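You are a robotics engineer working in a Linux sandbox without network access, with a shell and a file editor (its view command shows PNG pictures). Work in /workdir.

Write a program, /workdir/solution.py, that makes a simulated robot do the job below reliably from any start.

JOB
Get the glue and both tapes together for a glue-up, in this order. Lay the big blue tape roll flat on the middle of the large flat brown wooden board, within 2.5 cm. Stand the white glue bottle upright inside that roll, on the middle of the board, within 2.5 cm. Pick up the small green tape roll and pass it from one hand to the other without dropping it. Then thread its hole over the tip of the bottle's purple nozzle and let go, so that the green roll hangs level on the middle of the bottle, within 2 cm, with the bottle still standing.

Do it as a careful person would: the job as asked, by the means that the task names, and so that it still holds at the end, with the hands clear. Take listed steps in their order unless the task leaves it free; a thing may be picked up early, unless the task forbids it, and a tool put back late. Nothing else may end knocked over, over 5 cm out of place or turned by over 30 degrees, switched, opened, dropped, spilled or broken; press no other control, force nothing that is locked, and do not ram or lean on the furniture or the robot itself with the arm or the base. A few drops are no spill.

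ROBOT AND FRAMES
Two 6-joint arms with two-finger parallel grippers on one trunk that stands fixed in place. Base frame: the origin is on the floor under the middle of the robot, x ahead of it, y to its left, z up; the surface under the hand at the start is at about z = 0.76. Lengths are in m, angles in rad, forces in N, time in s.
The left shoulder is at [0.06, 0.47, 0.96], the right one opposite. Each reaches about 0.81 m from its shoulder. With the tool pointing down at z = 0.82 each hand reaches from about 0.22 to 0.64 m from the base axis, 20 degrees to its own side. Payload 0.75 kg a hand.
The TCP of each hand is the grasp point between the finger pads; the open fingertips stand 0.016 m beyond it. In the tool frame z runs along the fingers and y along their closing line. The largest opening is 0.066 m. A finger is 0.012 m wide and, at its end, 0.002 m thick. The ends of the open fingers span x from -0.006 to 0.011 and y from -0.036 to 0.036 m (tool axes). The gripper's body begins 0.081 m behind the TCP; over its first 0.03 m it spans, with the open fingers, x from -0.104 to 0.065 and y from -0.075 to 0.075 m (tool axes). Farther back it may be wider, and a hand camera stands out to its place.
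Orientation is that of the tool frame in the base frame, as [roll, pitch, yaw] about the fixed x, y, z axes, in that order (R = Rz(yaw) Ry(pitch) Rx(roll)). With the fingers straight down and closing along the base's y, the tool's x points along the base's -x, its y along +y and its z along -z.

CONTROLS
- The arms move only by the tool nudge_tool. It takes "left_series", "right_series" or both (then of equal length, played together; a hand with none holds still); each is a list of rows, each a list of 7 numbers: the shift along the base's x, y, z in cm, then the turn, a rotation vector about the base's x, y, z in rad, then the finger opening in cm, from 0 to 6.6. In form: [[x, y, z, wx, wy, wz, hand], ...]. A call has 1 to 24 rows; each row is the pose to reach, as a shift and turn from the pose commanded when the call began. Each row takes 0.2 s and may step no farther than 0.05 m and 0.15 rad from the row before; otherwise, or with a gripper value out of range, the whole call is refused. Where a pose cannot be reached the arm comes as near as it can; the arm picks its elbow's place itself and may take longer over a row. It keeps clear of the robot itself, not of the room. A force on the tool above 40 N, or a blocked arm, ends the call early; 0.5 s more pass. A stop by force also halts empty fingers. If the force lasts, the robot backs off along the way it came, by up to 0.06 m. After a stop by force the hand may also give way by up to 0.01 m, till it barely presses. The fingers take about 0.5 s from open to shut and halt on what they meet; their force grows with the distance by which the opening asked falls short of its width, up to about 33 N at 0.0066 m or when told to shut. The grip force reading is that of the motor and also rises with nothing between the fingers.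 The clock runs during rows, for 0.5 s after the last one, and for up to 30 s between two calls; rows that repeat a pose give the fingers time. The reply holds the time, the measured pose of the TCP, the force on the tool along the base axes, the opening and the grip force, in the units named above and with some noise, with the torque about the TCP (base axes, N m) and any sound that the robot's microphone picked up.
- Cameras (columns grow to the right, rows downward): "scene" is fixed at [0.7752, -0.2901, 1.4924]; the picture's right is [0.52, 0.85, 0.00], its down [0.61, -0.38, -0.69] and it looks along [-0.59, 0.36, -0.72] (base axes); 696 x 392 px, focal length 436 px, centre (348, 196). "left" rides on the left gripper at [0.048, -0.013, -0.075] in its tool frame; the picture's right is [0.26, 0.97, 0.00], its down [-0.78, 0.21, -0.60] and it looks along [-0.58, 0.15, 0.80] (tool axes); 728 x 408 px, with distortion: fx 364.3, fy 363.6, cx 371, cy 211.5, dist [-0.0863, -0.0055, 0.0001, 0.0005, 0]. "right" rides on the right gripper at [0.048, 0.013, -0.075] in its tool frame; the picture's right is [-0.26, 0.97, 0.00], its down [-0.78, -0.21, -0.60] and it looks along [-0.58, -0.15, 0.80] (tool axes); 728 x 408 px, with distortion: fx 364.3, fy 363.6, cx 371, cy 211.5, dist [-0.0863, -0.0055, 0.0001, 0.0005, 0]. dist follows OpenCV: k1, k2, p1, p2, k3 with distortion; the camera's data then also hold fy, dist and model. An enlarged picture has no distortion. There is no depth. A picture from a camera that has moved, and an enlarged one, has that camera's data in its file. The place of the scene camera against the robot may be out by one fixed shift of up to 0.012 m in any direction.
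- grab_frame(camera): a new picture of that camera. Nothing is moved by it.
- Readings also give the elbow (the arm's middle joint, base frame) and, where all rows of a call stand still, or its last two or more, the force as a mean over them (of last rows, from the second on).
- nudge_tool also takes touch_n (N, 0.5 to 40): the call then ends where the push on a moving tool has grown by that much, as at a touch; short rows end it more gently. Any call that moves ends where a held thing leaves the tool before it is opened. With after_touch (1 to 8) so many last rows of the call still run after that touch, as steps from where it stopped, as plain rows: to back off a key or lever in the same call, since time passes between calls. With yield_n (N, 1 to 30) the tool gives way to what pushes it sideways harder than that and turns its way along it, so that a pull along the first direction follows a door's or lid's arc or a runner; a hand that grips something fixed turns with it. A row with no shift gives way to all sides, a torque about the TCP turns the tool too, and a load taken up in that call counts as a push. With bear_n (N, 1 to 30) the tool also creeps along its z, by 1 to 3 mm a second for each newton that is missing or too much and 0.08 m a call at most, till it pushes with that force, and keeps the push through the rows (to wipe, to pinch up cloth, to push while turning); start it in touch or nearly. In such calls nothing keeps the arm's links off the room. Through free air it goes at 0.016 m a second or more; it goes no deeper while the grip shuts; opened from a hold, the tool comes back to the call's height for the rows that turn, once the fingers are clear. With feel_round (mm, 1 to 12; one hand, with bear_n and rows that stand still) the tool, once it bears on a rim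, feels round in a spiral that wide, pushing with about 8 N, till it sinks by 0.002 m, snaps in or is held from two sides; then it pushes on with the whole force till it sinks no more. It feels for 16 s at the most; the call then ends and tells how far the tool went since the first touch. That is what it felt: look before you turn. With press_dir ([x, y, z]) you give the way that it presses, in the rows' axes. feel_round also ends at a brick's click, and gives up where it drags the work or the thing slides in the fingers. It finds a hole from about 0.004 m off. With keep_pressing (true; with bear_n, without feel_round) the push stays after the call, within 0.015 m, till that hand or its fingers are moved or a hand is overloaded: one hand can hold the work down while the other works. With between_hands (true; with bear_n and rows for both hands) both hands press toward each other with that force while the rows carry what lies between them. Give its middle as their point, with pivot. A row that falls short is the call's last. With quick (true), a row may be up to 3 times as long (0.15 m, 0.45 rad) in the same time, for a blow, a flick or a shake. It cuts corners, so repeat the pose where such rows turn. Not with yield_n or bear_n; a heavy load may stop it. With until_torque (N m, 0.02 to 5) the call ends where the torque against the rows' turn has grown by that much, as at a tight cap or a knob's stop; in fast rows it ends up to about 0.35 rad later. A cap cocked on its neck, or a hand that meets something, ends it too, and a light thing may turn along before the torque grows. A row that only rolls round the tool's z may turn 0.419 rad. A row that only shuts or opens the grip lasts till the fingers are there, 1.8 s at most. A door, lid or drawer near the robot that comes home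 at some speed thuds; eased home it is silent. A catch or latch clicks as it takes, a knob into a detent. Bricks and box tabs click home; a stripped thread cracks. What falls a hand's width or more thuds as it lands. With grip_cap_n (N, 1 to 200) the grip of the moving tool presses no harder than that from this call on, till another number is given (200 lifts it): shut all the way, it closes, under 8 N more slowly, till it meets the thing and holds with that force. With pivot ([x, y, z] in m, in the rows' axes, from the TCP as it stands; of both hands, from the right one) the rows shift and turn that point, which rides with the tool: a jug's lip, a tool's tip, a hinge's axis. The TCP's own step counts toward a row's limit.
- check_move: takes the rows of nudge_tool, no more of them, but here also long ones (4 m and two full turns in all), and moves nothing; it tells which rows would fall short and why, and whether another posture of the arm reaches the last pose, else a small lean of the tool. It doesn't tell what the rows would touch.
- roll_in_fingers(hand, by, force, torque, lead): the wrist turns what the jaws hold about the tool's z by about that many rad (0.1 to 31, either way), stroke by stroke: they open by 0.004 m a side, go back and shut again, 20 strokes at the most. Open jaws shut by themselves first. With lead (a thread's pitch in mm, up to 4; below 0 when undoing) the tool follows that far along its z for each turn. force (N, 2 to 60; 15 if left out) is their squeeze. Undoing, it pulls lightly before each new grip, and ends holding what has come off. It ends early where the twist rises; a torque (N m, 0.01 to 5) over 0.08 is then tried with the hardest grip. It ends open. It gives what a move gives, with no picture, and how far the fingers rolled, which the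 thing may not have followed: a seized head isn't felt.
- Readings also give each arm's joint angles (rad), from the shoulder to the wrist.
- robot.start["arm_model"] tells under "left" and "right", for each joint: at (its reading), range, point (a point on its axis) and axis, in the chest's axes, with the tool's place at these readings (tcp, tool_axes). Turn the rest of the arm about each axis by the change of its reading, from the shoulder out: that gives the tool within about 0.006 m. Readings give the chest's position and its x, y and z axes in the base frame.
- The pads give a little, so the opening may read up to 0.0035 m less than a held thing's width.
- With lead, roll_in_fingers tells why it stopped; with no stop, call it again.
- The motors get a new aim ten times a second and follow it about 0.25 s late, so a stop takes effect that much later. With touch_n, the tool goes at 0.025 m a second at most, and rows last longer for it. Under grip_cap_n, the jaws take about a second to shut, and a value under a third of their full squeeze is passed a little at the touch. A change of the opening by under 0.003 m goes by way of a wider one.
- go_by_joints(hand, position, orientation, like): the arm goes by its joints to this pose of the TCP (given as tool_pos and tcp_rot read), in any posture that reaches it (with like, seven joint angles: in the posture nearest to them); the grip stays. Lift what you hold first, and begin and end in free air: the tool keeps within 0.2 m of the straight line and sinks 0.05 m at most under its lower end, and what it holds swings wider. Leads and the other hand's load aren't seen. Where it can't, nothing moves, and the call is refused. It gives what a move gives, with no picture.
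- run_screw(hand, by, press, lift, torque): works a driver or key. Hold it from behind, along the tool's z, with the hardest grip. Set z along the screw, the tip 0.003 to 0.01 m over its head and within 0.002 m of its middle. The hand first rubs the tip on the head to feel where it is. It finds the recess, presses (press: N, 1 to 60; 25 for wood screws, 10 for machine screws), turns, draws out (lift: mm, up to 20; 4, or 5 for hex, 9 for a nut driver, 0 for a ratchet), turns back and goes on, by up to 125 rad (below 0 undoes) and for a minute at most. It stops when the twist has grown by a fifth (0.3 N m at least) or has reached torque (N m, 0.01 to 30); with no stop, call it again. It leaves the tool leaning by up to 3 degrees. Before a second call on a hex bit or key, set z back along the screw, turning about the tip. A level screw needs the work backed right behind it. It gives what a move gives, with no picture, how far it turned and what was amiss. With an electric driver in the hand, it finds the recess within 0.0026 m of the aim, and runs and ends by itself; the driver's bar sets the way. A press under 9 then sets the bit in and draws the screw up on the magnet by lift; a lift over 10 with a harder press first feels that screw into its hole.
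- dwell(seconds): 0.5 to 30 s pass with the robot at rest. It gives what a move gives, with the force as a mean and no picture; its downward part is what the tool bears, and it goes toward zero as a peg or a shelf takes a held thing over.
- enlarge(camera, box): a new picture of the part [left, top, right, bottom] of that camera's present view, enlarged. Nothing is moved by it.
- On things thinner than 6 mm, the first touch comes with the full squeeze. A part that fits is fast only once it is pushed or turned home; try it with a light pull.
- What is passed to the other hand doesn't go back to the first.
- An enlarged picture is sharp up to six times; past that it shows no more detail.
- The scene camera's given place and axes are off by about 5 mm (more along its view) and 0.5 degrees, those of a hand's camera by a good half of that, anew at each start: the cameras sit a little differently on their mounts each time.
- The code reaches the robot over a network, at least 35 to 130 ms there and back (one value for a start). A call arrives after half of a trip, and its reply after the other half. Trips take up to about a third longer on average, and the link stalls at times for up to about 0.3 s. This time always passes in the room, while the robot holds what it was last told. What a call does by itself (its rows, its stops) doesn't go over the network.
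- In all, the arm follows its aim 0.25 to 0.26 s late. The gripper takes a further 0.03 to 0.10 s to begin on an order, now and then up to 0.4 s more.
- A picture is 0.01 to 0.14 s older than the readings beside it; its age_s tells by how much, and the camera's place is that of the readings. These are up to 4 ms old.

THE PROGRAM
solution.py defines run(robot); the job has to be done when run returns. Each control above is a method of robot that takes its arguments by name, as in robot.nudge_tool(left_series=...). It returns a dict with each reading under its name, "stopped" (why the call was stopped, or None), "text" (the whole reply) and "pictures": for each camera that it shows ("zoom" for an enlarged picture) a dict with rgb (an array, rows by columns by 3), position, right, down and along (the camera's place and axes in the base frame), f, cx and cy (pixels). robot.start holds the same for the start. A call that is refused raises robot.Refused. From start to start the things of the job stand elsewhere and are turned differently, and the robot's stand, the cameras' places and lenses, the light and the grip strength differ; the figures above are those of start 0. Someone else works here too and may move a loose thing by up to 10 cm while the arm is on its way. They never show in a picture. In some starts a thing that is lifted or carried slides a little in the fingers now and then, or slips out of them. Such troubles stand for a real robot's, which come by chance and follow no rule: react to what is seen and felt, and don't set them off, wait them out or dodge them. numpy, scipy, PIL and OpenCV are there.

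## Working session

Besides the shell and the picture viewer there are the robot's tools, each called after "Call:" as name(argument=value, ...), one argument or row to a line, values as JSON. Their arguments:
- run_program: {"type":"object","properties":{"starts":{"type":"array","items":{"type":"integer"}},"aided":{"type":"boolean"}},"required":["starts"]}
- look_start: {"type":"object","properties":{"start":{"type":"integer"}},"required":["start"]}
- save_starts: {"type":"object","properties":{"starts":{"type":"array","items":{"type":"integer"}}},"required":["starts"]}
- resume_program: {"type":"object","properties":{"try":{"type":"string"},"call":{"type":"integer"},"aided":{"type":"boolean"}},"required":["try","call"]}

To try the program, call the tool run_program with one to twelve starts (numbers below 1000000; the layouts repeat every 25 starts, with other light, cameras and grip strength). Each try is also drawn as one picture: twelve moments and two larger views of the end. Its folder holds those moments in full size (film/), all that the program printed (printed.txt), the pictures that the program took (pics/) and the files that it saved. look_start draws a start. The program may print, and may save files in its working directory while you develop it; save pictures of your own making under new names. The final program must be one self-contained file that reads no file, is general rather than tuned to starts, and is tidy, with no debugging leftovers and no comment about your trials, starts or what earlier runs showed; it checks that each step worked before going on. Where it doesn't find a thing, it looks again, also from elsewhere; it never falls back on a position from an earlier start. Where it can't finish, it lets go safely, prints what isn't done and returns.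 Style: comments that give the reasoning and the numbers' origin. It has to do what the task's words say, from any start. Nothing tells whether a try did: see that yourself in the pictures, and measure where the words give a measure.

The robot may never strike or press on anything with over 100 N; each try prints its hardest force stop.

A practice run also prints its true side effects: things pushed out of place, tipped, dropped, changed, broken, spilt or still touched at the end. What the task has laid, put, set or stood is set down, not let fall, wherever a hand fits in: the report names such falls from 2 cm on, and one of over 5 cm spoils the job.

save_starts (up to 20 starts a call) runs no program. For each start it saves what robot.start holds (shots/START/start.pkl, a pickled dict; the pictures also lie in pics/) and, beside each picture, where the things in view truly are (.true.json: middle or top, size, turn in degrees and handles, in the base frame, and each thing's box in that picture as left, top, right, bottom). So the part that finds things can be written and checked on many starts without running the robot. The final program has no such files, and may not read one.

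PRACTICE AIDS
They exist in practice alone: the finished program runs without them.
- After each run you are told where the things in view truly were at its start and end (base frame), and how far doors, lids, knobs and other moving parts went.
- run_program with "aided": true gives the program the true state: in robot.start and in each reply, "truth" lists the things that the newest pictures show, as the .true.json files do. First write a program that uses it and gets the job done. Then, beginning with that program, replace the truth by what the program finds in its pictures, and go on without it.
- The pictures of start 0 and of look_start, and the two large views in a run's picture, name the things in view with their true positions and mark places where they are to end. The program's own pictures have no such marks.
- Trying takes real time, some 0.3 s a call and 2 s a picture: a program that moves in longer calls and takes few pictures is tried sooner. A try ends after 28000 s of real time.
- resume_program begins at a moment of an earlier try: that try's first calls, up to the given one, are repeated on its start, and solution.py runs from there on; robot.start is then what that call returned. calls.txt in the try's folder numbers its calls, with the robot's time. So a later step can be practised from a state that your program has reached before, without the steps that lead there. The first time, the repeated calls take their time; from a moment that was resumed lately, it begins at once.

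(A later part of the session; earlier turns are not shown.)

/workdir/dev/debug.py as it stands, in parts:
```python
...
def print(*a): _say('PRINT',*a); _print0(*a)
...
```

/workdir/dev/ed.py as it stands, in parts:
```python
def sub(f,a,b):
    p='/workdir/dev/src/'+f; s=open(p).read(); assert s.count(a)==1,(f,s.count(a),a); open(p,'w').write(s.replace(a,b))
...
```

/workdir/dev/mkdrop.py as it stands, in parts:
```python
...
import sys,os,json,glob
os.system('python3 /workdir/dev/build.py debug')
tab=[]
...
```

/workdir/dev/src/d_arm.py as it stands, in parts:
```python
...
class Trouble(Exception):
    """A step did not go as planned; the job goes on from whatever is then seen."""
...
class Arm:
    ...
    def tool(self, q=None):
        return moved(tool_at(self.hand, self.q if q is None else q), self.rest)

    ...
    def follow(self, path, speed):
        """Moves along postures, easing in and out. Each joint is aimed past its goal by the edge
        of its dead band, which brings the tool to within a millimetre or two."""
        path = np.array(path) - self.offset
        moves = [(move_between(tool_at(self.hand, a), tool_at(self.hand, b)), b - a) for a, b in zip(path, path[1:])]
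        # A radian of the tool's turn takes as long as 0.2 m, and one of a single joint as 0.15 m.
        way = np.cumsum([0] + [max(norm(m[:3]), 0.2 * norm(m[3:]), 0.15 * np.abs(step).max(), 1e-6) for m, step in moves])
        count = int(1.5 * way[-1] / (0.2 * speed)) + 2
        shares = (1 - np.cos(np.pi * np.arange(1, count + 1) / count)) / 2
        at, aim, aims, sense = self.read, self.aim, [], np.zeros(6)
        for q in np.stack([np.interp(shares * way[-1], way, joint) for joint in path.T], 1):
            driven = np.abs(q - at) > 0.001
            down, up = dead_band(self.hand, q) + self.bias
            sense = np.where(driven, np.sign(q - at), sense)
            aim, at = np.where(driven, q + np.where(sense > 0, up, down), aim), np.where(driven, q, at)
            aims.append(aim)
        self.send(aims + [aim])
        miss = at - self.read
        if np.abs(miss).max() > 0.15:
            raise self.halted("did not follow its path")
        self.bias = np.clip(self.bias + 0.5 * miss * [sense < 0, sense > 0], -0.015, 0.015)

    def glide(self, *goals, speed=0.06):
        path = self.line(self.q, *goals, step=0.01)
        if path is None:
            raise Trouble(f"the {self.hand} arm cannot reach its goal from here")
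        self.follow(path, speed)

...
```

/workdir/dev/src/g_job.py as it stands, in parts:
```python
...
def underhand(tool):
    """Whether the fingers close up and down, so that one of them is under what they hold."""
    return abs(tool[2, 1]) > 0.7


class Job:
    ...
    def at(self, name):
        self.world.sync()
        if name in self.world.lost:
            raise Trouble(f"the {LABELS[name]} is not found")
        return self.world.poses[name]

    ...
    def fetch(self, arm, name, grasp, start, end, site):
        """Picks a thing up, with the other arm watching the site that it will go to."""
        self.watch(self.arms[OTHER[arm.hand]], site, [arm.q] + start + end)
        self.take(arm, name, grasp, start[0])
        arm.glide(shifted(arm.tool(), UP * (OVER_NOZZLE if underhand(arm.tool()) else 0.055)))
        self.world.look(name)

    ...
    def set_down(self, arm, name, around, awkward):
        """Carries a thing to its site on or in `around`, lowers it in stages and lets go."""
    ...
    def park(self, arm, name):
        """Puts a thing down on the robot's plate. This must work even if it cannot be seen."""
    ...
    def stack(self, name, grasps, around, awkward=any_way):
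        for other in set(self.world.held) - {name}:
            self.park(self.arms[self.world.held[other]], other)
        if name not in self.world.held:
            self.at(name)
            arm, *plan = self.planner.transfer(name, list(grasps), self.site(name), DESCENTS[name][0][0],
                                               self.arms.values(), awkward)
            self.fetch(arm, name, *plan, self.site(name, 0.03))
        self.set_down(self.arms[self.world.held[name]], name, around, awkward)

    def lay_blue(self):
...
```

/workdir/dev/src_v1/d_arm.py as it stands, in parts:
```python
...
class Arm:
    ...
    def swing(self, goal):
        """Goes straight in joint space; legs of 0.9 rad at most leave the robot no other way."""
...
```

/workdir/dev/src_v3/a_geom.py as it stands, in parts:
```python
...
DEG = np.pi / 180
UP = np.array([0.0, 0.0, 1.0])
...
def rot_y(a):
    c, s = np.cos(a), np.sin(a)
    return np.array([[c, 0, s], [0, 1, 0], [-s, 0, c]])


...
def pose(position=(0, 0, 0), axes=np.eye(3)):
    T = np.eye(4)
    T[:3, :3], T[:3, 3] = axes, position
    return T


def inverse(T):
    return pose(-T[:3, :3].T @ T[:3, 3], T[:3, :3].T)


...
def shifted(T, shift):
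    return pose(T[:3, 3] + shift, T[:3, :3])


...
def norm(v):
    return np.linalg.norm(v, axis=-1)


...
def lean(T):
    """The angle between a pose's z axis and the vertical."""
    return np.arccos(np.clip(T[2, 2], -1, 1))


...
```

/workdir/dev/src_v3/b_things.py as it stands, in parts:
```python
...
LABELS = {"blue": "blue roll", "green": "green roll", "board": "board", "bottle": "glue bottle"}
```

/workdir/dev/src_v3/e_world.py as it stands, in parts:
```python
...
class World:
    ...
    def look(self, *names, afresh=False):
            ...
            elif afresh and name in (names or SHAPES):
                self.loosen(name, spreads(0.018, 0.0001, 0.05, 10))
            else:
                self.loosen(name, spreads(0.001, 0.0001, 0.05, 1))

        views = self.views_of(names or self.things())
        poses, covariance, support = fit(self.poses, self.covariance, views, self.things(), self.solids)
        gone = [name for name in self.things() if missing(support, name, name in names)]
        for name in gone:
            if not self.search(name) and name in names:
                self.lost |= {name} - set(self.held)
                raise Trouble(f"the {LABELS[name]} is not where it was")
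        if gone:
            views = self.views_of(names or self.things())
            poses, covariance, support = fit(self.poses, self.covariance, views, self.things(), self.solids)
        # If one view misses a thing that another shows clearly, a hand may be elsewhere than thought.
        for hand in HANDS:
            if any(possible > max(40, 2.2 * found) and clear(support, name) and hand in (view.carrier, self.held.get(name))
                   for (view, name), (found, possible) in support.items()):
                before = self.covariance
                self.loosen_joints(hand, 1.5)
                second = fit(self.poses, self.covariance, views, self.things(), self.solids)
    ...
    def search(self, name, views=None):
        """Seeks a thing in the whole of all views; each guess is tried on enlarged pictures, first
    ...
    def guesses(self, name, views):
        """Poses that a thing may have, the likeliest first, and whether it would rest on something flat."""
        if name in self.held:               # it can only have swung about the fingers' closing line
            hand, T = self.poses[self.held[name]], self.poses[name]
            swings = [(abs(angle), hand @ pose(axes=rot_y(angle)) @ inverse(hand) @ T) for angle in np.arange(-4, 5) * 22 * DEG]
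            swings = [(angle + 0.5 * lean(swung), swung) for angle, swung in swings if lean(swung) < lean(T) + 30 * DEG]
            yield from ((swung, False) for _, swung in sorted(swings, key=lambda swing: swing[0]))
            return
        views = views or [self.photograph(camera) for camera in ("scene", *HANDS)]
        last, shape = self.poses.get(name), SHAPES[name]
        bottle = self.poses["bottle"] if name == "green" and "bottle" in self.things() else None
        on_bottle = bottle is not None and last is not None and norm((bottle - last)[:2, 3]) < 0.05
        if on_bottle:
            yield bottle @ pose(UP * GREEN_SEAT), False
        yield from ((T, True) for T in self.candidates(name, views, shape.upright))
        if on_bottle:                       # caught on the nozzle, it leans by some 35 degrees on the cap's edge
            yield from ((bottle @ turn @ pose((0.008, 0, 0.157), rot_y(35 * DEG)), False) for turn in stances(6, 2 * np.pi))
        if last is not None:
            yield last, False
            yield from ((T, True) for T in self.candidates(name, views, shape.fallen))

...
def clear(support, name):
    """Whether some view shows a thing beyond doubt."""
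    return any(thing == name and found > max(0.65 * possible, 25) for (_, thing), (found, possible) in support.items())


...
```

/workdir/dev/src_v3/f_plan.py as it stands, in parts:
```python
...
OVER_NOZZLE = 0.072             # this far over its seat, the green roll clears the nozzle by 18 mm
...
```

```bash
cd /workdir && cat > dev/q4.py <<'E'
import glob,re,sys
n=0
for r in sorted(sum([glob.glob('/workdir/runs/%03d_*'%int(a)) for a in sys.argv[1:]],[])):
    for l in open(r+'/trace.txt'):
        if l.startswith('  look'):
            S={}
            for c,t,f,p in re.findall(r'([slr])\.(\w\w\w)=(\d+)/(\d+)',l): S.setdefault(t,[]).append((int(f),int(p)))
            for t,v in S.items():
                n+=1
                if not any(f>max(0.65*p,25) for f,p in v): print(r.split('/')[-1],l.split()[1],t,v,'held' if 'grip[' in l else '')
print(n)
E
python3 dev/q4.py 18 20 24 | tail -30; echo; python3 dev/q4.py 23 | tail -20
```

```text
018_start10 15 gre [(58, 90)] held
018_start10 27 gre [(56, 89)] held
018_start14 17 bot [(4, 6), (21, 24)] 
018_start15 9 bot [(2, 20), (3, 20)] held
018_start2 40 gre [(14, 27), (114, 177)] held
018_start8 10 gre [(48, 79), (24, 38)] held
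018_start8 16 gre [(47, 79)] 
018_start8 23 gre [(42, 73), (21, 21)] held
018_start8 55 bot [(60, 100), (67, 107), (36, 56)] 
020_start20 20 gre [(47, 85), (0, 2)] held
020_start23 9 gre [(46, 79), (6, 8)] held
020_start23 20 gre [(41, 74), (16, 16)] held
020_start30 16 bot [(0, 2), (12, 12)] 
024_start202 18 bot [(11, 11), (17, 29)] 
024_start203 21 gre [(48, 78)] held
024_start208 10 gre [(45, 75), (33, 54)] held
024_start208 16 gre [(45, 75)] 
024_start208 23 gre [(41, 69), (25, 25)] held
3258

023_start102 9 gre [(53, 87)] held
023_start102 26 gre [(43, 81), (11, 11)] held
023_start105 16 bot [(1, 4), (16, 16)] 
023_start105 41 bot [(16, 49), (1, 12), (45, 121)] held
023_start105 43 bot [(15, 49), (1, 13), (54, 123)] held
023_start119 39 bot [(17, 55), (67, 125)] held
023_start119 40 bot [(18, 57), (64, 126)] held
023_start119 44 bot [(12, 87), (41, 155), (20, 99)] held
023_start119 45 bot [(5, 54), (72, 125), (12, 60)] held
023_start119 46 bot [(5, 57), (71, 125), (15, 60)] held
023_start120 20 gre [(52, 83)] held
023_start123 21 gre [(6, 7)] 
804
```

```bash
cd /workdir && cat > /tmp/e.py <<'E'
import sys; sys.path.insert(0,'/workdir/dev')
from ed import *
sub('d_arm.py','''        self.bias = np.clip(self.bias + 0.5 * miss * [sense < 0, sense > 0], -0.015, 0.015)
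''','''        # Half of a miss goes to the edge that was used, and a quarter to the other: a load shifts both.
        self.bias = np.clip(self.bias + miss * np.abs(sense) * np.where([sense < 0, sense > 0], 0.5, 0.25), -0.015, 0.015)
''')
sub('e_world.py','''        for name in gone:
            if not self.search(name) and name in names:
                self.lost |= {name} - set(self.held)
                raise Trouble(f"the {LABELS[name]} is not where it was")
        if gone:
''','''        # A thing that has swung between the fingers still shows half of its outline where it was.
        swung = [name for name in self.held if name not in gone and not clear(support, name)]
        for name in gone + swung:
            if not self.search(name) and name in names and name in gone:
                self.lost |= {name} - set(self.held)
                raise Trouble(f"the {LABELS[name]} is not where it was")
        if gone + swung:
''')
sub('e_world.py','''            swings = [(abs(angle), hand @ pose(axes=rot_y(angle)) @ inverse(hand) @ T) for angle in np.arange(-4, 5) * 22 * DEG]
            swings = [(angle + 0.5 * lean(swung), swung) for angle, swung in swings if lean(swung) < lean(T) + 30 * DEG]
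            yield from ((swung, False) for _, swung in sorted(swings, key=lambda swing: swing[0]))
''','''            swings = {angle: hand @ pose(axes=rot_y(angle)) @ inverse(hand) @ T for angle in np.arange(-4, 5) * 22 * DEG}
            yield from ((swings[angle], False) for angle in sorted(swings, key=lambda a: abs(a) + 0.5 * lean(swings[a])))
''')
sub('g_job.py','''        arm.glide(shifted(arm.tool(), UP * (OVER_NOZZLE if underhand(arm.tool()) else 0.055)))
''','''        # A bottle that lay on its side swings down from its cap, and needs its length in height.
        hangs = norm(grasp.tool[:3, 3]) + 0.015 if lean(self.at(name)) > 45 * DEG else 0.0
        arm.glide(shifted(arm.tool(), UP * max(OVER_NOZZLE if underhand(arm.tool()) else 0.055, hangs)))
''')
sub('g_job.py','''        self.set_down(self.arms[self.world.held[name]], name, around, awkward)
''','''        arm = self.arms[self.world.held[name]]
        if lean(self.at(name)) > 15 * DEG:  # not the grip that was planned: stand it up, and take it anew
            self.park(arm, name)
        else:
            self.set_down(arm, name, around, awkward)
''')
E
python3 /tmp/e.py; python3 dev/mkdrop.py 104:bottle:lift:1.0 105:bottle:carry:0.6 119:bottle:carry:0.3 124:bottle:carry:0.8 125:bottle:hover:0.3 107:bottle:carry:0.5 103:bottle:carry:0.5 108:blue:hover:0.3
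```

```text
1776 lines
```

Call:
run_program(
  starts=[104,105,119,124,125,107,103,108],
  aided=true,
)

```text
start 104: the program ran to its end; ended at 259 s after 257 calls; force stops 0; side effects: none; picture: runs/025_start104/film.png
truly, at the start (base frame, m): masking tape middle [0.254, -0.081, 0.772], turned -180.0 degrees; walnut offcut middle [0.484, -0.036, 0.77], turned 175.0 degrees; glue bottle middle [0.447, 0.123, 0.847], turned -88.0 degrees; insulating tape middle [0.339, -0.217, 0.769], turned -34.0 degrees; polishing cloth middle [0.516, -0.27, 0.768], its own corners [[0.455, -0.14, 0.761], [0.534, -0.291, 0.761], [0.558, -0.399, 0.761], [0.654, -0.259, 0.761]], 70% lying open; bench brush middle [0.518, 0.269, 0.783], turned -90.0 degrees; pencil middle [0.595, 0.255, 0.764], turned -81.0 degrees; guitar end jack plug middle [0.65, -0.23, 0.767], turned 179.0 degrees
truly, at the end (base frame, m): masking tape middle [0.486, -0.034, 0.792], turned -94.0 degrees; walnut offcut middle [0.484, -0.036, 0.77], turned 175.0 degrees; glue bottle middle [0.486, -0.037, 0.867], turned -121.0 degrees; insulating tape middle [0.486, -0.037, 0.91], turned -66.0 degrees; bench brush middle [0.518, 0.269, 0.783], turned -90.0 degrees; red test probe middle [0.675, -0.005, 0.765], turned -90.0 degrees; pencil middle [0.595, 0.255, 0.764], turned -81.0 degrees; black test probe middle [0.675, 0.145, 0.765], turned -90.0 degrees; polishing cloth middle [0.516, -0.27, 0.768], its own corners [[0.455, -0.14, 0.761], [0.534, -0.291, 0.761], [0.558, -0.399, 0.761], [0.654, -0.259, 0.761]], 70% lying open; guitar end jack plug middle [0.65, -0.23, 0.767], turned 179.0 degrees; amp end jack plug middle [0.72, -0.23, 0.767], turned 178.0 degrees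; maple test block middle [0.61, 0.4, 0.795], turned -78.0 degrees
truly, parts that move: meter dial turns from 0 (shut) to 110 (open) degrees: 0 at the start, 0 to 0 on the way, 0 at the end
plan ['bottle', 'lift', 1.0]
Trouble: the left arm stopped: the held thing left the tool.
The job is done.
looks 56 calls 257 real 446

start 105: the program ran to its end; ended at 264 s after 263 calls; force stops 0; side effects: none; picture: runs/025_start105/film.png
truly, at the start (base frame, m): masking tape middle [0.33, -0.03, 0.772], turned -90.0 degrees; walnut offcut middle [0.504, 0.024, 0.77], turned 120.0 degrees; glue bottle middle [0.266, 0.092, 0.847], turned -126.0 degrees; insulating tape middle [0.343, -0.148, 0.769], turned 88.0 degrees; bench brush middle [0.518, 0.269, 0.783], turned -90.0 degrees; polishing cloth middle [0.516, -0.27, 0.768], its own corners [[0.455, -0.14, 0.761], [0.534, -0.291, 0.761], [0.558, -0.399, 0.761], [0.654, -0.259, 0.761]], 70% lying open; pencil middle [0.595, 0.255, 0.764], turned -81.0 degrees
truly, at the end (base frame, m): masking tape middle [0.504, 0.025, 0.792], turned -34.0 degrees; walnut offcut middle [0.504, 0.024, 0.77], turned 120.0 degrees; glue bottle middle [0.505, 0.026, 0.867], turned -165.0 degrees; insulating tape middle [0.505, 0.026, 0.91], turned -42.0 degrees; bench brush middle [0.518, 0.269, 0.783], turned -90.0 degrees; pencil middle [0.595, 0.255, 0.764], turned -81.0 degrees; black test probe middle [0.675, 0.145, 0.765], turned -90.0 degrees; red test probe middle [0.675, -0.005, 0.765], turned -90.0 degrees; maple test block middle [0.61, 0.4, 0.795], turned -78.0 degrees; wiping cloth middle [0.765, 0.395, 0.761], its own corners [[0.691, 0.49, 0.761], [0.67, 0.321, 0.761], [0.839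, 0.3, 0.761], [0.86, 0.469, 0.761]], 100% lying open; guitar end jack plug middle [0.65, -0.23, 0.767], turned 179.0 degrees; meter dial middle [0.892, 0.07, 0.799], turned to 0.0 degrees (shut 0.0, open 110.0); polishing cloth middle [0.516, -0.27, 0.768], its own corners [[0.455, -0.14, 0.761], [0.534, -0.291, 0.761], [0.558, -0.399, 0.761], [0.654, -0.259, 0.761]], 70% lying open
truly, parts that move: guitar volume knob turns from 0 (shut) to 270 (open) degrees: 270 at the start, 270 to 270 on the way, 270 at the end; inner tone knob turns from 0 (shut) to 270 (open) degrees: 135 at the start, 135 to 135 on the way, 135 at the end; outer tone knob turns from 0 (shut) to 270 (open) degrees: 270 at the start, 270 to 270 on the way, 270 at the end; meter dial turns from 0 (shut) to 110 (open) degrees: 0 at the start, 0 to 0 on the way, 0 at the end
plan ['bottle', 'carry', 0.6]
Trouble: the right arm stopped: the held thing left the tool.
The job is done.
looks 62 calls 263 real 444

start 119: the program ran to its end; ended at 262 s after 253 calls; force stops 0; side effects: none; picture: runs/025_start119/film.png
truly, at the start (base frame, m): masking tape middle [0.31, 0.013, 0.772], turned -27.0 degrees; walnut offcut middle [0.517, 0.068, 0.77], turned -109.0 degrees; glue bottle middle [0.308, 0.148, 0.847], turned -10.0 degrees; insulating tape middle [0.335, -0.215, 0.769], turned 121.0 degrees; bench brush middle [0.518, 0.319, 0.783], turned -90.0 degrees; pencil middle [0.595, 0.305, 0.764], turned -81.0 degrees; polishing cloth middle [0.516, -0.22, 0.768], its own corners [[0.455, -0.09, 0.761], [0.534, -0.241, 0.761], [0.559, -0.349, 0.761], [0.654, -0.209, 0.761]], 70% lying open; maple test block middle [0.61, 0.45, 0.795], turned -78.0 degrees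; black test probe middle [0.675, 0.195, 0.765], turned -90.0 degrees
truly, at the end (base frame, m): masking tape middle [0.517, 0.066, 0.792], turned -11.0 degrees; walnut offcut middle [0.517, 0.068, 0.77], turned -109.0 degrees; glue bottle middle [0.518, 0.066, 0.867], turned 13.0 degrees; insulating tape middle [0.518, 0.066, 0.91], turned 37.0 degrees; bench brush middle [0.518, 0.319, 0.783], turned -90.0 degrees; pencil middle [0.595, 0.305, 0.764], turned -81.0 degrees; black test probe middle [0.675, 0.195, 0.765], turned -90.0 degrees; red test probe middle [0.675, 0.045, 0.765], turned -90.0 degrees; maple test block middle [0.61, 0.45, 0.795], turned -78.0 degrees; wiping cloth middle [0.765, 0.445, 0.761], its own corners [[0.691, 0.54, 0.761], [0.67, 0.371, 0.761], [0.839, 0.35, 0.761], [0.86, 0.519, 0.761]], 100% lying open; guitar end jack plug middle [0.65, -0.18, 0.767], turned 179.0 degrees; meter dial middle [0.892, 0.12, 0.799], turned to 0.0 degrees (shut 0.0, open 110.0); polishing cloth middle [0.516, -0.22, 0.768], its own corners [[0.455, -0.09, 0.761], [0.534, -0.241, 0.761], [0.559, -0.349, 0.761], [0.654, -0.209, 0.761]], 70% lying open; black test lead middle [0.902, 0.239, 0.762]
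truly, parts that move: meter dial turns from 0 (shut) to 110 (open) degrees: 0 at the start, 0 to 0 on the way, 0 at the end
plan ['bottle', 'carry', 0.3]
Trouble: the left arm stopped: the held thing left the tool.
The job is done.
looks 64 calls 253 real 437

start 124: the program ran to its end; ended at 329 s after 344 calls; force stops 3, the hardest at 40 N; side effects: none; picture: runs/025_start124/film.png
truly, at the start (base frame, m): masking tape middle [0.278, 0.07, 0.772], turned -79.0 degrees; walnut offcut middle [0.497, 0.063, 0.77], turned -41.0 degrees; glue bottle middle [0.384, 0.352, 0.847], turned 88.0 degrees; insulating tape middle [0.342, -0.212, 0.769], turned 13.0 degrees; guitar neck middle [0.539, -0.407, 0.787], turned -90.0 degrees; guitar body middle [0.503, -0.613, 0.794], turned -90.0 degrees; guitar volume knob middle [0.432, -0.672, 0.821], turned to 270.0 degrees (shut 0.0, open 270.0); plush towel middle [0.531, -0.573, 0.766], its own corners [[0.212, -0.369, 0.765], [0.212, -0.771, 0.765], [0.849, -0.778, 0.764], [0.848, -0.375, 0.764]], 100% lying open; inner tone knob middle [0.407, -0.708, 0.821], turned to 135.0 degrees (shut 0.0, open 270.0); pickup selector switch middle [0.442, -0.725, 0.828], turned to 28.0 degrees (shut -28.0, open 28.0); outer tone knob middle [0.376, -0.737, 0.821], turned to 270.0 degrees (shut 0.0, open 270.0); bench brush middle [0.518, 0.369, 0.783], turned -90.0 degrees; maple test block middle [0.61, 0.5, 0.795], turned -78.0 degrees; first tuning key middle [0.736, -0.454, 0.796], turned to 0.0 degrees (shut 0.0, open 360.0); polishing cloth middle [0.516, -0.17, 0.768], its own corners [[0.456, -0.04, 0.761], [0.534, -0.191, 0.761], [0.559, -0.299, 0.761], [0.654, -0.159, 0.761]], 70%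 lying open; pencil middle [0.595, 0.355, 0.764], turned -81.0 degrees
truly, at the end (base frame, m): masking tape middle [0.498, 0.064, 0.792], turned -55.0 degrees; walnut offcut middle [0.497, 0.063, 0.77], turned -41.0 degrees; glue bottle middle [0.499, 0.063, 0.867], turned 45.0 degrees; insulating tape middle [0.5, 0.062, 0.91], turned 155.0 degrees; bench brush middle [0.518, 0.369, 0.783], turned -90.0 degrees; guitar neck middle [0.539, -0.407, 0.787], turned -90.0 degrees; pencil middle [0.595, 0.355, 0.764], turned -81.0 degrees; polishing cloth middle [0.516, -0.17, 0.768], its own corners [[0.456, -0.04, 0.761], [0.534, -0.191, 0.761], [0.559, -0.299, 0.761], [0.654, -0.159, 0.761]], 70% lying open; red test probe middle [0.675, 0.095, 0.765], turned -90.0 degrees; black test probe middle [0.675, 0.245, 0.765], turned -90.0 degrees; guitar end jack plug middle [0.65, -0.129, 0.767], turned 179.0 degrees; plush towel middle [0.531, -0.573, 0.766], its own corners [[0.212, -0.369, 0.765], [0.212, -0.771, 0.765], [0.849, -0.778, 0.764], [0.848, -0.375, 0.764]], 100% lying open; guitar body middle [0.503, -0.613, 0.794], turned -90.0 degrees; maple test block middle [0.61, 0.5, 0.795], turned -78.0 degrees; first tuning key middle [0.736, -0.454, 0.796], turned to 0.0 degrees (shut 0.0, open 360.0); amp end jack plug middle [0.72, -0.13, 0.767], turned 178.0 degrees
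truly, parts that move: guitar volume knob turns from 0 (shut) to 270 (open) degrees: 270 at the start, 270 to 270 on the way, 270 at the end; inner tone knob turns from 0 (shut) to 270 (open) degrees: 135 at the start, 135 to 135 on the way, 135 at the end; pickup selector switch turns from -28 (shut) to 28 (open) degrees: 28 at the start, 28 to 28 on the way, 28 at the end; outer tone knob turns from 0 (shut) to 270 (open) degrees: 270 at the start, 270 to 270 on the way, 270 at the end; first tuning key turns from 0 (shut) to 360 (open) degrees: 0 at the start, 0 to 0 on the way, 0 at the end; second tuning key turns from 0 (shut) to 360 (open) degrees: 0 at the start, 0 to 0 on the way, 0 at the end
plan ['bottle', 'carry', 0.8]
Trouble: the left arm stopped: the held thing left the tool.
Trouble: the right arm stopped: stopped in row 1 (right hand): the force on the tool passed its limit at 40 N (the readings are from after the stop); the commanded pose is now the measured one.
Trouble: the right arm stopped: stopped in row 1 (right hand): the force on the tool passed its limit at 40 N (the readings are from after the stop); the commanded pose is now the measured one.
Trouble: the right arm stopped: stopped in row 1 (right hand): the force on the tool passed its limit at 40 N (the readings are from after the stop); the commanded pose is now the measured one.
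The job is done.
looks 82 calls 344 real 570

start 125: the program ran to its end; ended at 220 s after 205 calls; force stops 0; side effects: none; picture: runs/025_start125/film.png
truly, at the start (base frame, m): masking tape middle [0.265, 0.043, 0.772], turned -7.0 degrees; walnut offcut middle [0.461, -0.036, 0.77], turned -94.0 degrees; glue bottle middle [0.433, 0.114, 0.847], turned 59.0 degrees; insulating tape middle [0.239, -0.222, 0.769], turned -41.0 degrees; polishing cloth middle [0.516, -0.27, 0.768], its own corners [[0.455, -0.14, 0.761], [0.534, -0.291, 0.761], [0.558, -0.399, 0.761], [0.654, -0.259, 0.761]], 70% lying open; bench brush middle [0.518, 0.269, 0.783], turned -90.0 degrees; pencil middle [0.595, 0.255, 0.764], turned -81.0 degrees; guitar end jack plug middle [0.65, -0.23, 0.767], turned 179.0 degrees
truly, at the end (base frame, m): masking tape middle [0.461, -0.035, 0.792], turned -95.0 degrees; walnut offcut middle [0.461, -0.036, 0.77], turned -94.0 degrees; glue bottle middle [0.46, -0.034, 0.867], turned 76.0 degrees; insulating tape middle [0.459, -0.034, 0.91], turned -123.0 degrees; polishing cloth middle [0.516, -0.27, 0.768], its own corners [[0.455, -0.14, 0.761], [0.534, -0.291, 0.761], [0.558, -0.399, 0.761], [0.654, -0.259, 0.761]], 70% lying open; bench brush middle [0.518, 0.269, 0.783], turned -90.0 degrees; red test probe middle [0.675, -0.005, 0.765], turned -90.0 degrees; pencil middle [0.595, 0.255, 0.764], turned -81.0 degrees; black test probe middle [0.675, 0.145, 0.765], turned -90.0 degrees; guitar end jack plug middle [0.65, -0.23, 0.767], turned 179.0 degrees
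plan ['bottle', 'hover', 0.3]
Trouble: the left arm stopped: the held thing left the tool.
The job is done.
looks 42 calls 205 real 353

start 107: the program ran to its end; ended at 308 s after 296 calls; force stops 0; side effects: glue is still touched; picture: runs/025_start107/film.png
truly, at the start (base frame, m): masking tape middle [0.019, -0.722, 0.772], turned -104.0 degrees; walnut offcut middle [0.003, -0.972, 0.77], turned -29.0 degrees; glue bottle middle [0.253, -0.839, 0.847], turned -99.0 degrees; insulating tape middle [-0.222, -0.694, 0.769], turned -21.0 degrees
truly, at the end (base frame, m): masking tape middle [0.004, -0.973, 0.792], turned -78.0 degrees; walnut offcut middle [0.003, -0.972, 0.77], turned -29.0 degrees; glue bottle middle [0.048, -0.235, 0.92], turned -120.0 degrees; insulating tape middle [-0.222, -0.694, 0.769], turned -21.0 degrees
truly, parts that move: meter dial turns from 0 (shut) to 110 (open) degrees: 0 at the start, 0 to 0 on the way, 0 at the end; tools drawer slides from 0 (shut) to 400 (open) mm: 0 at the start, 0 to 0 on the way, 0 at the end
plan ['bottle', 'carry', 0.5]
Trouble: the right arm stopped: the held thing left the tool.
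Trouble: the right arm finds no clear way.
Trouble: the right arm finds no clear way.
Trouble: the right arm finds no clear way.
Trouble: the right arm finds no clear way.
Trouble: the right arm finds no clear way.
Not done: the glue bottle does not stand inside the blue roll; the green roll does not hang level on the bottle.
looks 77 calls 296 real 474

start 103: the program ran to its end; ended at 327 s after 332 calls; force stops 0; side effects: none; picture: runs/025_start103/film.png
truly, at the start (base frame, m): masking tape middle [0.328, 0.019, 0.772], turned 46.0 degrees; walnut offcut middle [0.56, -0.022, 0.77], turned 75.0 degrees; glue bottle middle [0.4, 0.162, 0.847], turned 102.0 degrees; insulating tape middle [0.338, -0.363, 0.769], turned -149.0 degrees
truly, at the end (base frame, m): masking tape middle [0.56, -0.021, 0.792], turned 55.0 degrees; walnut offcut middle [0.56, -0.022, 0.77], turned 75.0 degrees; glue bottle middle [0.56, -0.02, 0.867], turned 17.0 degrees; insulating tape middle [0.56, -0.02, 0.91], turned 105.0 degrees; bench brush middle [0.568, 0.219, 0.783], turned -90.0 degrees; pencil middle [0.645, 0.205, 0.764], turned -81.0 degrees; black test probe middle [0.725, 0.095, 0.765], turned -90.0 degrees; red test probe middle [0.725, -0.055, 0.765], turned -90.0 degrees; maple test block middle [0.66, 0.35, 0.795], turned -78.0 degrees; wiping cloth middle [0.815, 0.345, 0.761], its own corners [[0.741, 0.44, 0.761], [0.72, 0.271, 0.761], [0.889, 0.25, 0.761], [0.91, 0.419, 0.761]], 100% lying open; meter dial middle [0.942, 0.02, 0.799], turned to 0.0 degrees (shut 0.0, open 110.0); guitar end jack plug middle [0.7, -0.279, 0.767], turned 179.0 degrees; polishing cloth middle [0.566, -0.32, 0.768], its own corners [[0.506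, -0.19, 0.761], [0.584, -0.341, 0.761], [0.609, -0.449, 0.761], [0.704, -0.309, 0.761]], 70% lying open
truly, parts that move: tools drawer slides from 0 (shut) to 400 (open) mm: 0 at the start, 0 to 0 on the way, 0 at the end; meter dial turns from 0 (shut) to 110 (open) degrees: 0 at the start, 0 to 0 on the way, 0 at the end
plan ['bottle', 'carry', 0.5]
Trouble: the right arm stopped: the held thing left the tool.
The job is done.
looks 92 calls 332 real 573

start 108: the program ran to its end; ended at 248 s after 224 calls; force stops 0; side effects: none; picture: runs/025_start108/film.png
truly, at the start (base frame, m): masking tape middle [0.296, 0.015, 0.772], turned -155.0 degrees; walnut offcut middle [0.516, 0.091, 0.77], turned 8.0 degrees; glue bottle middle [0.297, 0.196, 0.847], turned -24.0 degrees; insulating tape middle [0.259, -0.181, 0.769], turned 124.0 degrees; bench brush middle [0.518, 0.319, 0.783], turned -90.0 degrees; maple test block middle [0.61, 0.45, 0.795], turned -78.0 degrees; polishing cloth middle [0.516, -0.22, 0.768], its own corners [[0.456, -0.09, 0.761], [0.534, -0.241, 0.761], [0.559, -0.349, 0.761], [0.654, -0.209, 0.761]], 70% lying open; pencil middle [0.595, 0.305, 0.764], turned -81.0 degrees
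truly, at the end (base frame, m): masking tape middle [0.515, 0.09, 0.792], turned -107.0 degrees; walnut offcut middle [0.516, 0.091, 0.77], turned 8.0 degrees; glue bottle middle [0.515, 0.09, 0.867], turned 30.0 degrees; insulating tape middle [0.515, 0.089, 0.91], turned -29.0 degrees; bench brush middle [0.518, 0.319, 0.783], turned -90.0 degrees; pencil middle [0.595, 0.305, 0.764], turned -81.0 degrees; black test probe middle [0.675, 0.195, 0.765], turned -90.0 degrees; red test probe middle [0.675, 0.045, 0.765], turned -90.0 degrees; maple test block middle [0.61, 0.45, 0.795], turned -78.0 degrees; wiping cloth middle [0.765, 0.445, 0.761], its own corners [[0.691, 0.54, 0.761], [0.67, 0.371, 0.761], [0.839, 0.35, 0.761], [0.86, 0.519, 0.761]], 100% lying open; guitar end jack plug middle [0.65, -0.179, 0.767], turned 179.0 degrees; polishing cloth middle [0.516, -0.22, 0.768], its own corners [[0.456, -0.09, 0.761], [0.534, -0.241, 0.761], [0.559, -0.349, 0.761], [0.654, -0.209, 0.761]], 70% lying open
truly, parts that move: guitar volume knob turns from 0 (shut) to 270 (open) degrees: 270 at the start, 270 to 270 on the way, 270 at the end; inner tone knob turns from 0 (shut) to 270 (open) degrees: 135 at the start, 135 to 135 on the way, 135 at the end; pickup selector switch turns from -28 (shut) to 28 (open) degrees: 28 at the start, 28 to 28 on the way, 28 at the end; outer tone knob turns from 0 (shut) to 270 (open) degrees: 270 at the start, 270 to 270 on the way, 270 at the end; meter dial turns from 0 (shut) to 110 (open) degrees: 0 at the start, 0 to 0 on the way, 0 at the end
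plan ['blue', 'hover', 0.3]
Trouble: the left arm stopped: the held thing left the tool.
The job is done.
looks 47 calls 224 real 406
```

```bash
cd /workdir; f(){ cut -c1-$2 runs/025_start$1/trace.txt | sed -n '/PRINT drop/,$p' | grep -v "anchor\|doubt\|^left_\|^right_\|^chest"; }; f 107 200 | head -34; echo ======; f 124 230 | sed -n '1,200p' | grep -B3 -A3 STOP | head -30; grep -A8 STOP runs/025_start124/trace.txt | grep "force\|angles" | cut -c1-120
```

```text
PRINT drop at z 90 mm
PRINT Trouble: the right arm stopped: the held thing left the tool.
  look 22 c83 t96 s.blu=243/243 s.gre=120/128 s.boa=91/108 | blu[-0.5  0.3  1.4] lean 0.2/0 |  | 
search bottle c86
watch left c92
take right bottle tilt 21 q[-0.87, -0.09, 2.33, -0.43, 1.01, 1.17] c96
  look 31 c103 t120 s.bot=108/133 r.bot=211/215 | bot[-1.2 -0.4  0.7] lean 90.0/90 | r[-0.4 -2.1  0.3  0.7 -0.2 -0.3] | 
  look 32 c106 t123 s.bot=106/132 r.bot=192/205 | bot[-0.5  0.1  0.5] lean 90.0/90 | r[ 0.6  1.  -0.4 -0.2  0.1  0.1] | 
   glide miss [1.  0.7 2.1 1.5 3.  2. ]
  look 33 c109 t126 s.bot=95/121 r.bot=189/224 | bot[-0.7  0.6  0.6] lean 90.0/90 |  | 
   glide miss [1.3 1.1 2.4 1.3 1.6 9.1]
  look 34 c112 t127 s.bot=95/121 r.bot=188/224 | bot[-0.5  0.6  0.6] lean 90.0/90 |  | 
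   glide miss [ 0.1  1.4 -2.5 14.6 -7.6  0.9]
search bottle c116
  look 41 c128 t135 s.bot=152/173 r.bot=77/136 | bot[-0.8  0.4  1.7] lean 24.2/24 |  | grip[  1.  -5. 141.] w28.2
park right bottle c128
  look 44 c134 t150 s.bot=77/83 l.bot=5/90 r.bot=95/122 | bot[-1.  -0.9 -0. ] lean 5.2/5 | r[ 0.3 -0.  -1.5  0.3 -0.  -0. ] | grip[  1.  -5. 142.] w27.7
  look 45 c138 t154 s.bot=76/84 l.bot=62/90 r.bot=96/124 | bot[-1.1 -0.  -0.9] lean 0.7/1 | l[ 7.7  1.1 -1.8  0.5 -0.1  2.8] | grip[  1.  -5. 142.] w27.7
  look 46 c142 t157 s.bot=75/83 l.bot=65/87 r.bot=99/127 | bot[-0.6 -0.6 -0.2] lean 0.3/0 | l[-0.6 -0.6  0.2 -0.   0.1  0.2] | grip[  1.  -5. 142.] w27.7
   glide miss [-1.3 -0.5  1.6  3.1  8.1  5.8]
let_go right bottle q[1.48, -0.35, 2.23, 0.21, 1.29, 1.66] c143
  look 47 c148 t165 s.blu=120/124 s.gre=36/62 s.boa=66/78 s.bot=38/39 l.bot=114/138 r.blu=84/126 r.boa=37/66 r.bot=121/140 | blu[0.5 3.  1.4] lean 0.2/0 | l[-1.   1.9 -1.6 -0.3 -0.3  0. ] | 
watch left c148
take right bottle tilt 59 q[0.38, -0.3, 2.34, 0.8, 1.8, 0.84] c150
  look 48 c156 t177 s.bot=122/135 l.bot=115/138 r.bot=190/248 | bot[ 0.5 -0.9 -0.8] lean 0.3/0 | r[ 1.9  1.4 -0.2 -0.2  0.1 -0.2] | 
  look 49 c160 t181 s.bot=125/135 l.bot=114/138 r.bot=177/230 | bot[ 0.7 -0.7 -0.9] lean 0.2/0 |  | 
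  look 50 c164 t184 s.bot=90/99 l.bot=111/138 r.bot=176/207 | bot[ 0.9 -0.6 -0.9] lean 0.2/0 |  | 
   glide miss [ -0.   -0.8  -2.5  -7.8 -10.1   9.4]
  look 51 c169 t190 s.bot=95/99 l.bot=86/122 r.bot=90/126 | bot[ 0.9 -0.7 -1.7] lean 0.8/1 |  | grip[  0.   4. 139.] w28.8
set_down right bottle c169
  look 52 c172 t190 s.blu=111/117 s.gre=36/58 s.boa=64/73 s.bot=28/30 l.boa=0/1 l.bot=79/114 r.bot=88/125 | blu[-1.   1.3  2.7] lean 0.2/0 |  | grip[  0.   4. 139.] w28.8
PRINT Trouble: the right arm finds no clear way.
  look 53 c177 t195 s.blu=115/117 s.gre=36/58 s.boa=61/72 s.bot=26/29 l.boa=0/2 l.bot=79/114 r.bot=88/125 | blu[-0.3  0.9  2.2] lean 0.2/0 | l[ 0.  -0.2 -0.2  0.4  0.1  0.1] | grip[  0.   4. 138.] w28
set_down right bottle c177
======
  look 44 c153 t153 s.gre=63/71 l.gre=183/205 r.gre=191/197 | gre[ 1.7 -0.4  0.9] lean 0.1/0 |  | 
   glide miss [ 0.2  0.2  4.1 -1.2 -2.2 12.8]
  look 45 c157 t155 s.gre=61/69 l.gre=183/205 r.gre=190/196 | gre[ 1.8 -0.5  0.9] lean 0.1/0 |  | 
   STOP nudge_tool stopped in row 1 (right hand): the force on the tool passed its limit at 40 N (the readings are from after the stop); the commanded pose is now the measured one | t: 156.4
l
PRINT Trouble: the right arm stopped: stopped in row 1 (right hand): the force on the tool passed its limit at 40 N (the readings are from after the stop); the commanded pose is now the measured one.
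  look 46 c165 t165 s.blu=178/186 s.gre=68/85 s.boa=94/101 s.bot=56/78 l.blu=109/128 l.gre=83/106 l.boa=75/84 r.blu=0/1 r.gre=185/194 r.boa=0/2 | blu[-0.5  0.5 -0.6] lean 0.0/0 | l[ 1.1  0.7 -1.  -0.3  0.  -0.3] | 
--
  look 51 c190 t184 s.gre=71/80 l.gre=185/206 r.gre=187/196 | gre[ 1.7 -0.3  0.8] lean 0.1/0 |  | 
   glide miss [ 0.1  0.3  4.2  3.1 -3.5  6.9]
  look 52 c194 t186 s.gre=71/81 l.gre=186/206 r.gre=188/197 | gre[ 1.7 -0.2  0.8] lean 0.2/0 |  | 
   STOP nudge_tool stopped in row 1 (right hand): the force on the tool passed its limit at 40 N (the readings are from after the stop); the commanded pose is now the measured one | t: 187.1
PRINT Trouble: the right arm stopped: stopped in row 1 (right hand): the force on the tool passed its limit at 40 N (the readings are from after the stop); the commanded pose is now the measured one.
  look 53 c202 t196 s.blu=177/186 s.gre=73/91 s.boa=96/101 s.bot=57/79 l.blu=114/132 l.gre=79/106 l.boa=83/90 r.blu=0/4 r.gre=190/197 r.boa=0/1 | blu[-0.5  0.4 -0.6] lean 0.0/0 | l[-0.2  0.3 -0.5  0.2  0.2  0.2] | 
watch left c202
--
  look 58 c227 t214 s.gre=72/81 l.gre=186/205 r.gre=190/198 | gre[ 2.3 -0.3  0.7] lean 0.1/0 |  | 
   glide miss [ 0.6  0.5  4.1  4.4 -2.3 -0.3]
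  look 59 c231 t216 s.gre=72/81 l.gre=187/205 r.gre=190/198 | gre[ 2.3 -0.4  0.7] lean 0.1/0 |  | 
   STOP nudge_tool stopped in row 1 (right hand): the force on the tool passed its limit at 40 N (the readings are from after the stop); the commanded pose is now the measured one | t: 217.8
PRINT Trouble: the right arm stopped: stopped in row 1 (right hand): the force on the tool passed its limit at 40 N (the readings are from after the stop); the commanded pose is now the measured one.
  look 60 c239 t227 s.blu=178/186 s.gre=82/92 s.boa=96/101 s.bot=56/78 l.blu=117/130 l.gre=76/104 l.boa=81/88 r.blu=0/2 r.gre=187/194 r.boa=0/2 | blu[-0.5  0.5 -0.6] lean 0.1/0 |  | 
watch left c239
   STOP nudge_tool stopped in row 1 (right hand): the force on the tool passed its limit at 40 N (the readings are from 
left_wrist_force: [-0.6, -1.9, 3.5]
left_mean force: [-1.15, -5.58, -0.2]
left_grasp_force: 0.1
left_joint angles: [1.908, -0.354, 0.0, 2.03, -0.469, 1.171, 1.194]
   STOP nudge_tool stopped in row 1 (right hand): the force on the tool passed its limit at 40 N (the readings are from 
left_wrist_force: [-2.9, -2.2, 2.5]
left_mean force: [2.23, 3.1, -0.71]
left_grasp_force: 0.1
left_joint angles: [1.913, -0.337, 0.0, 2.007, -0.471, 1.194, 1.187]
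   STOP nudge_tool stopped in row 1 (right hand): the force on the tool passed its limit at 40 N (the readings are from 
left_wrist_force: [-1.8, -2.2, 3.2]
left_mean force: [-1.21, -4.94, -0.52]
left_grasp_force: 0.1
left_joint angles: [1.918, -0.349, 0.0, 2.03, -0.48, 1.178, 1.199
```

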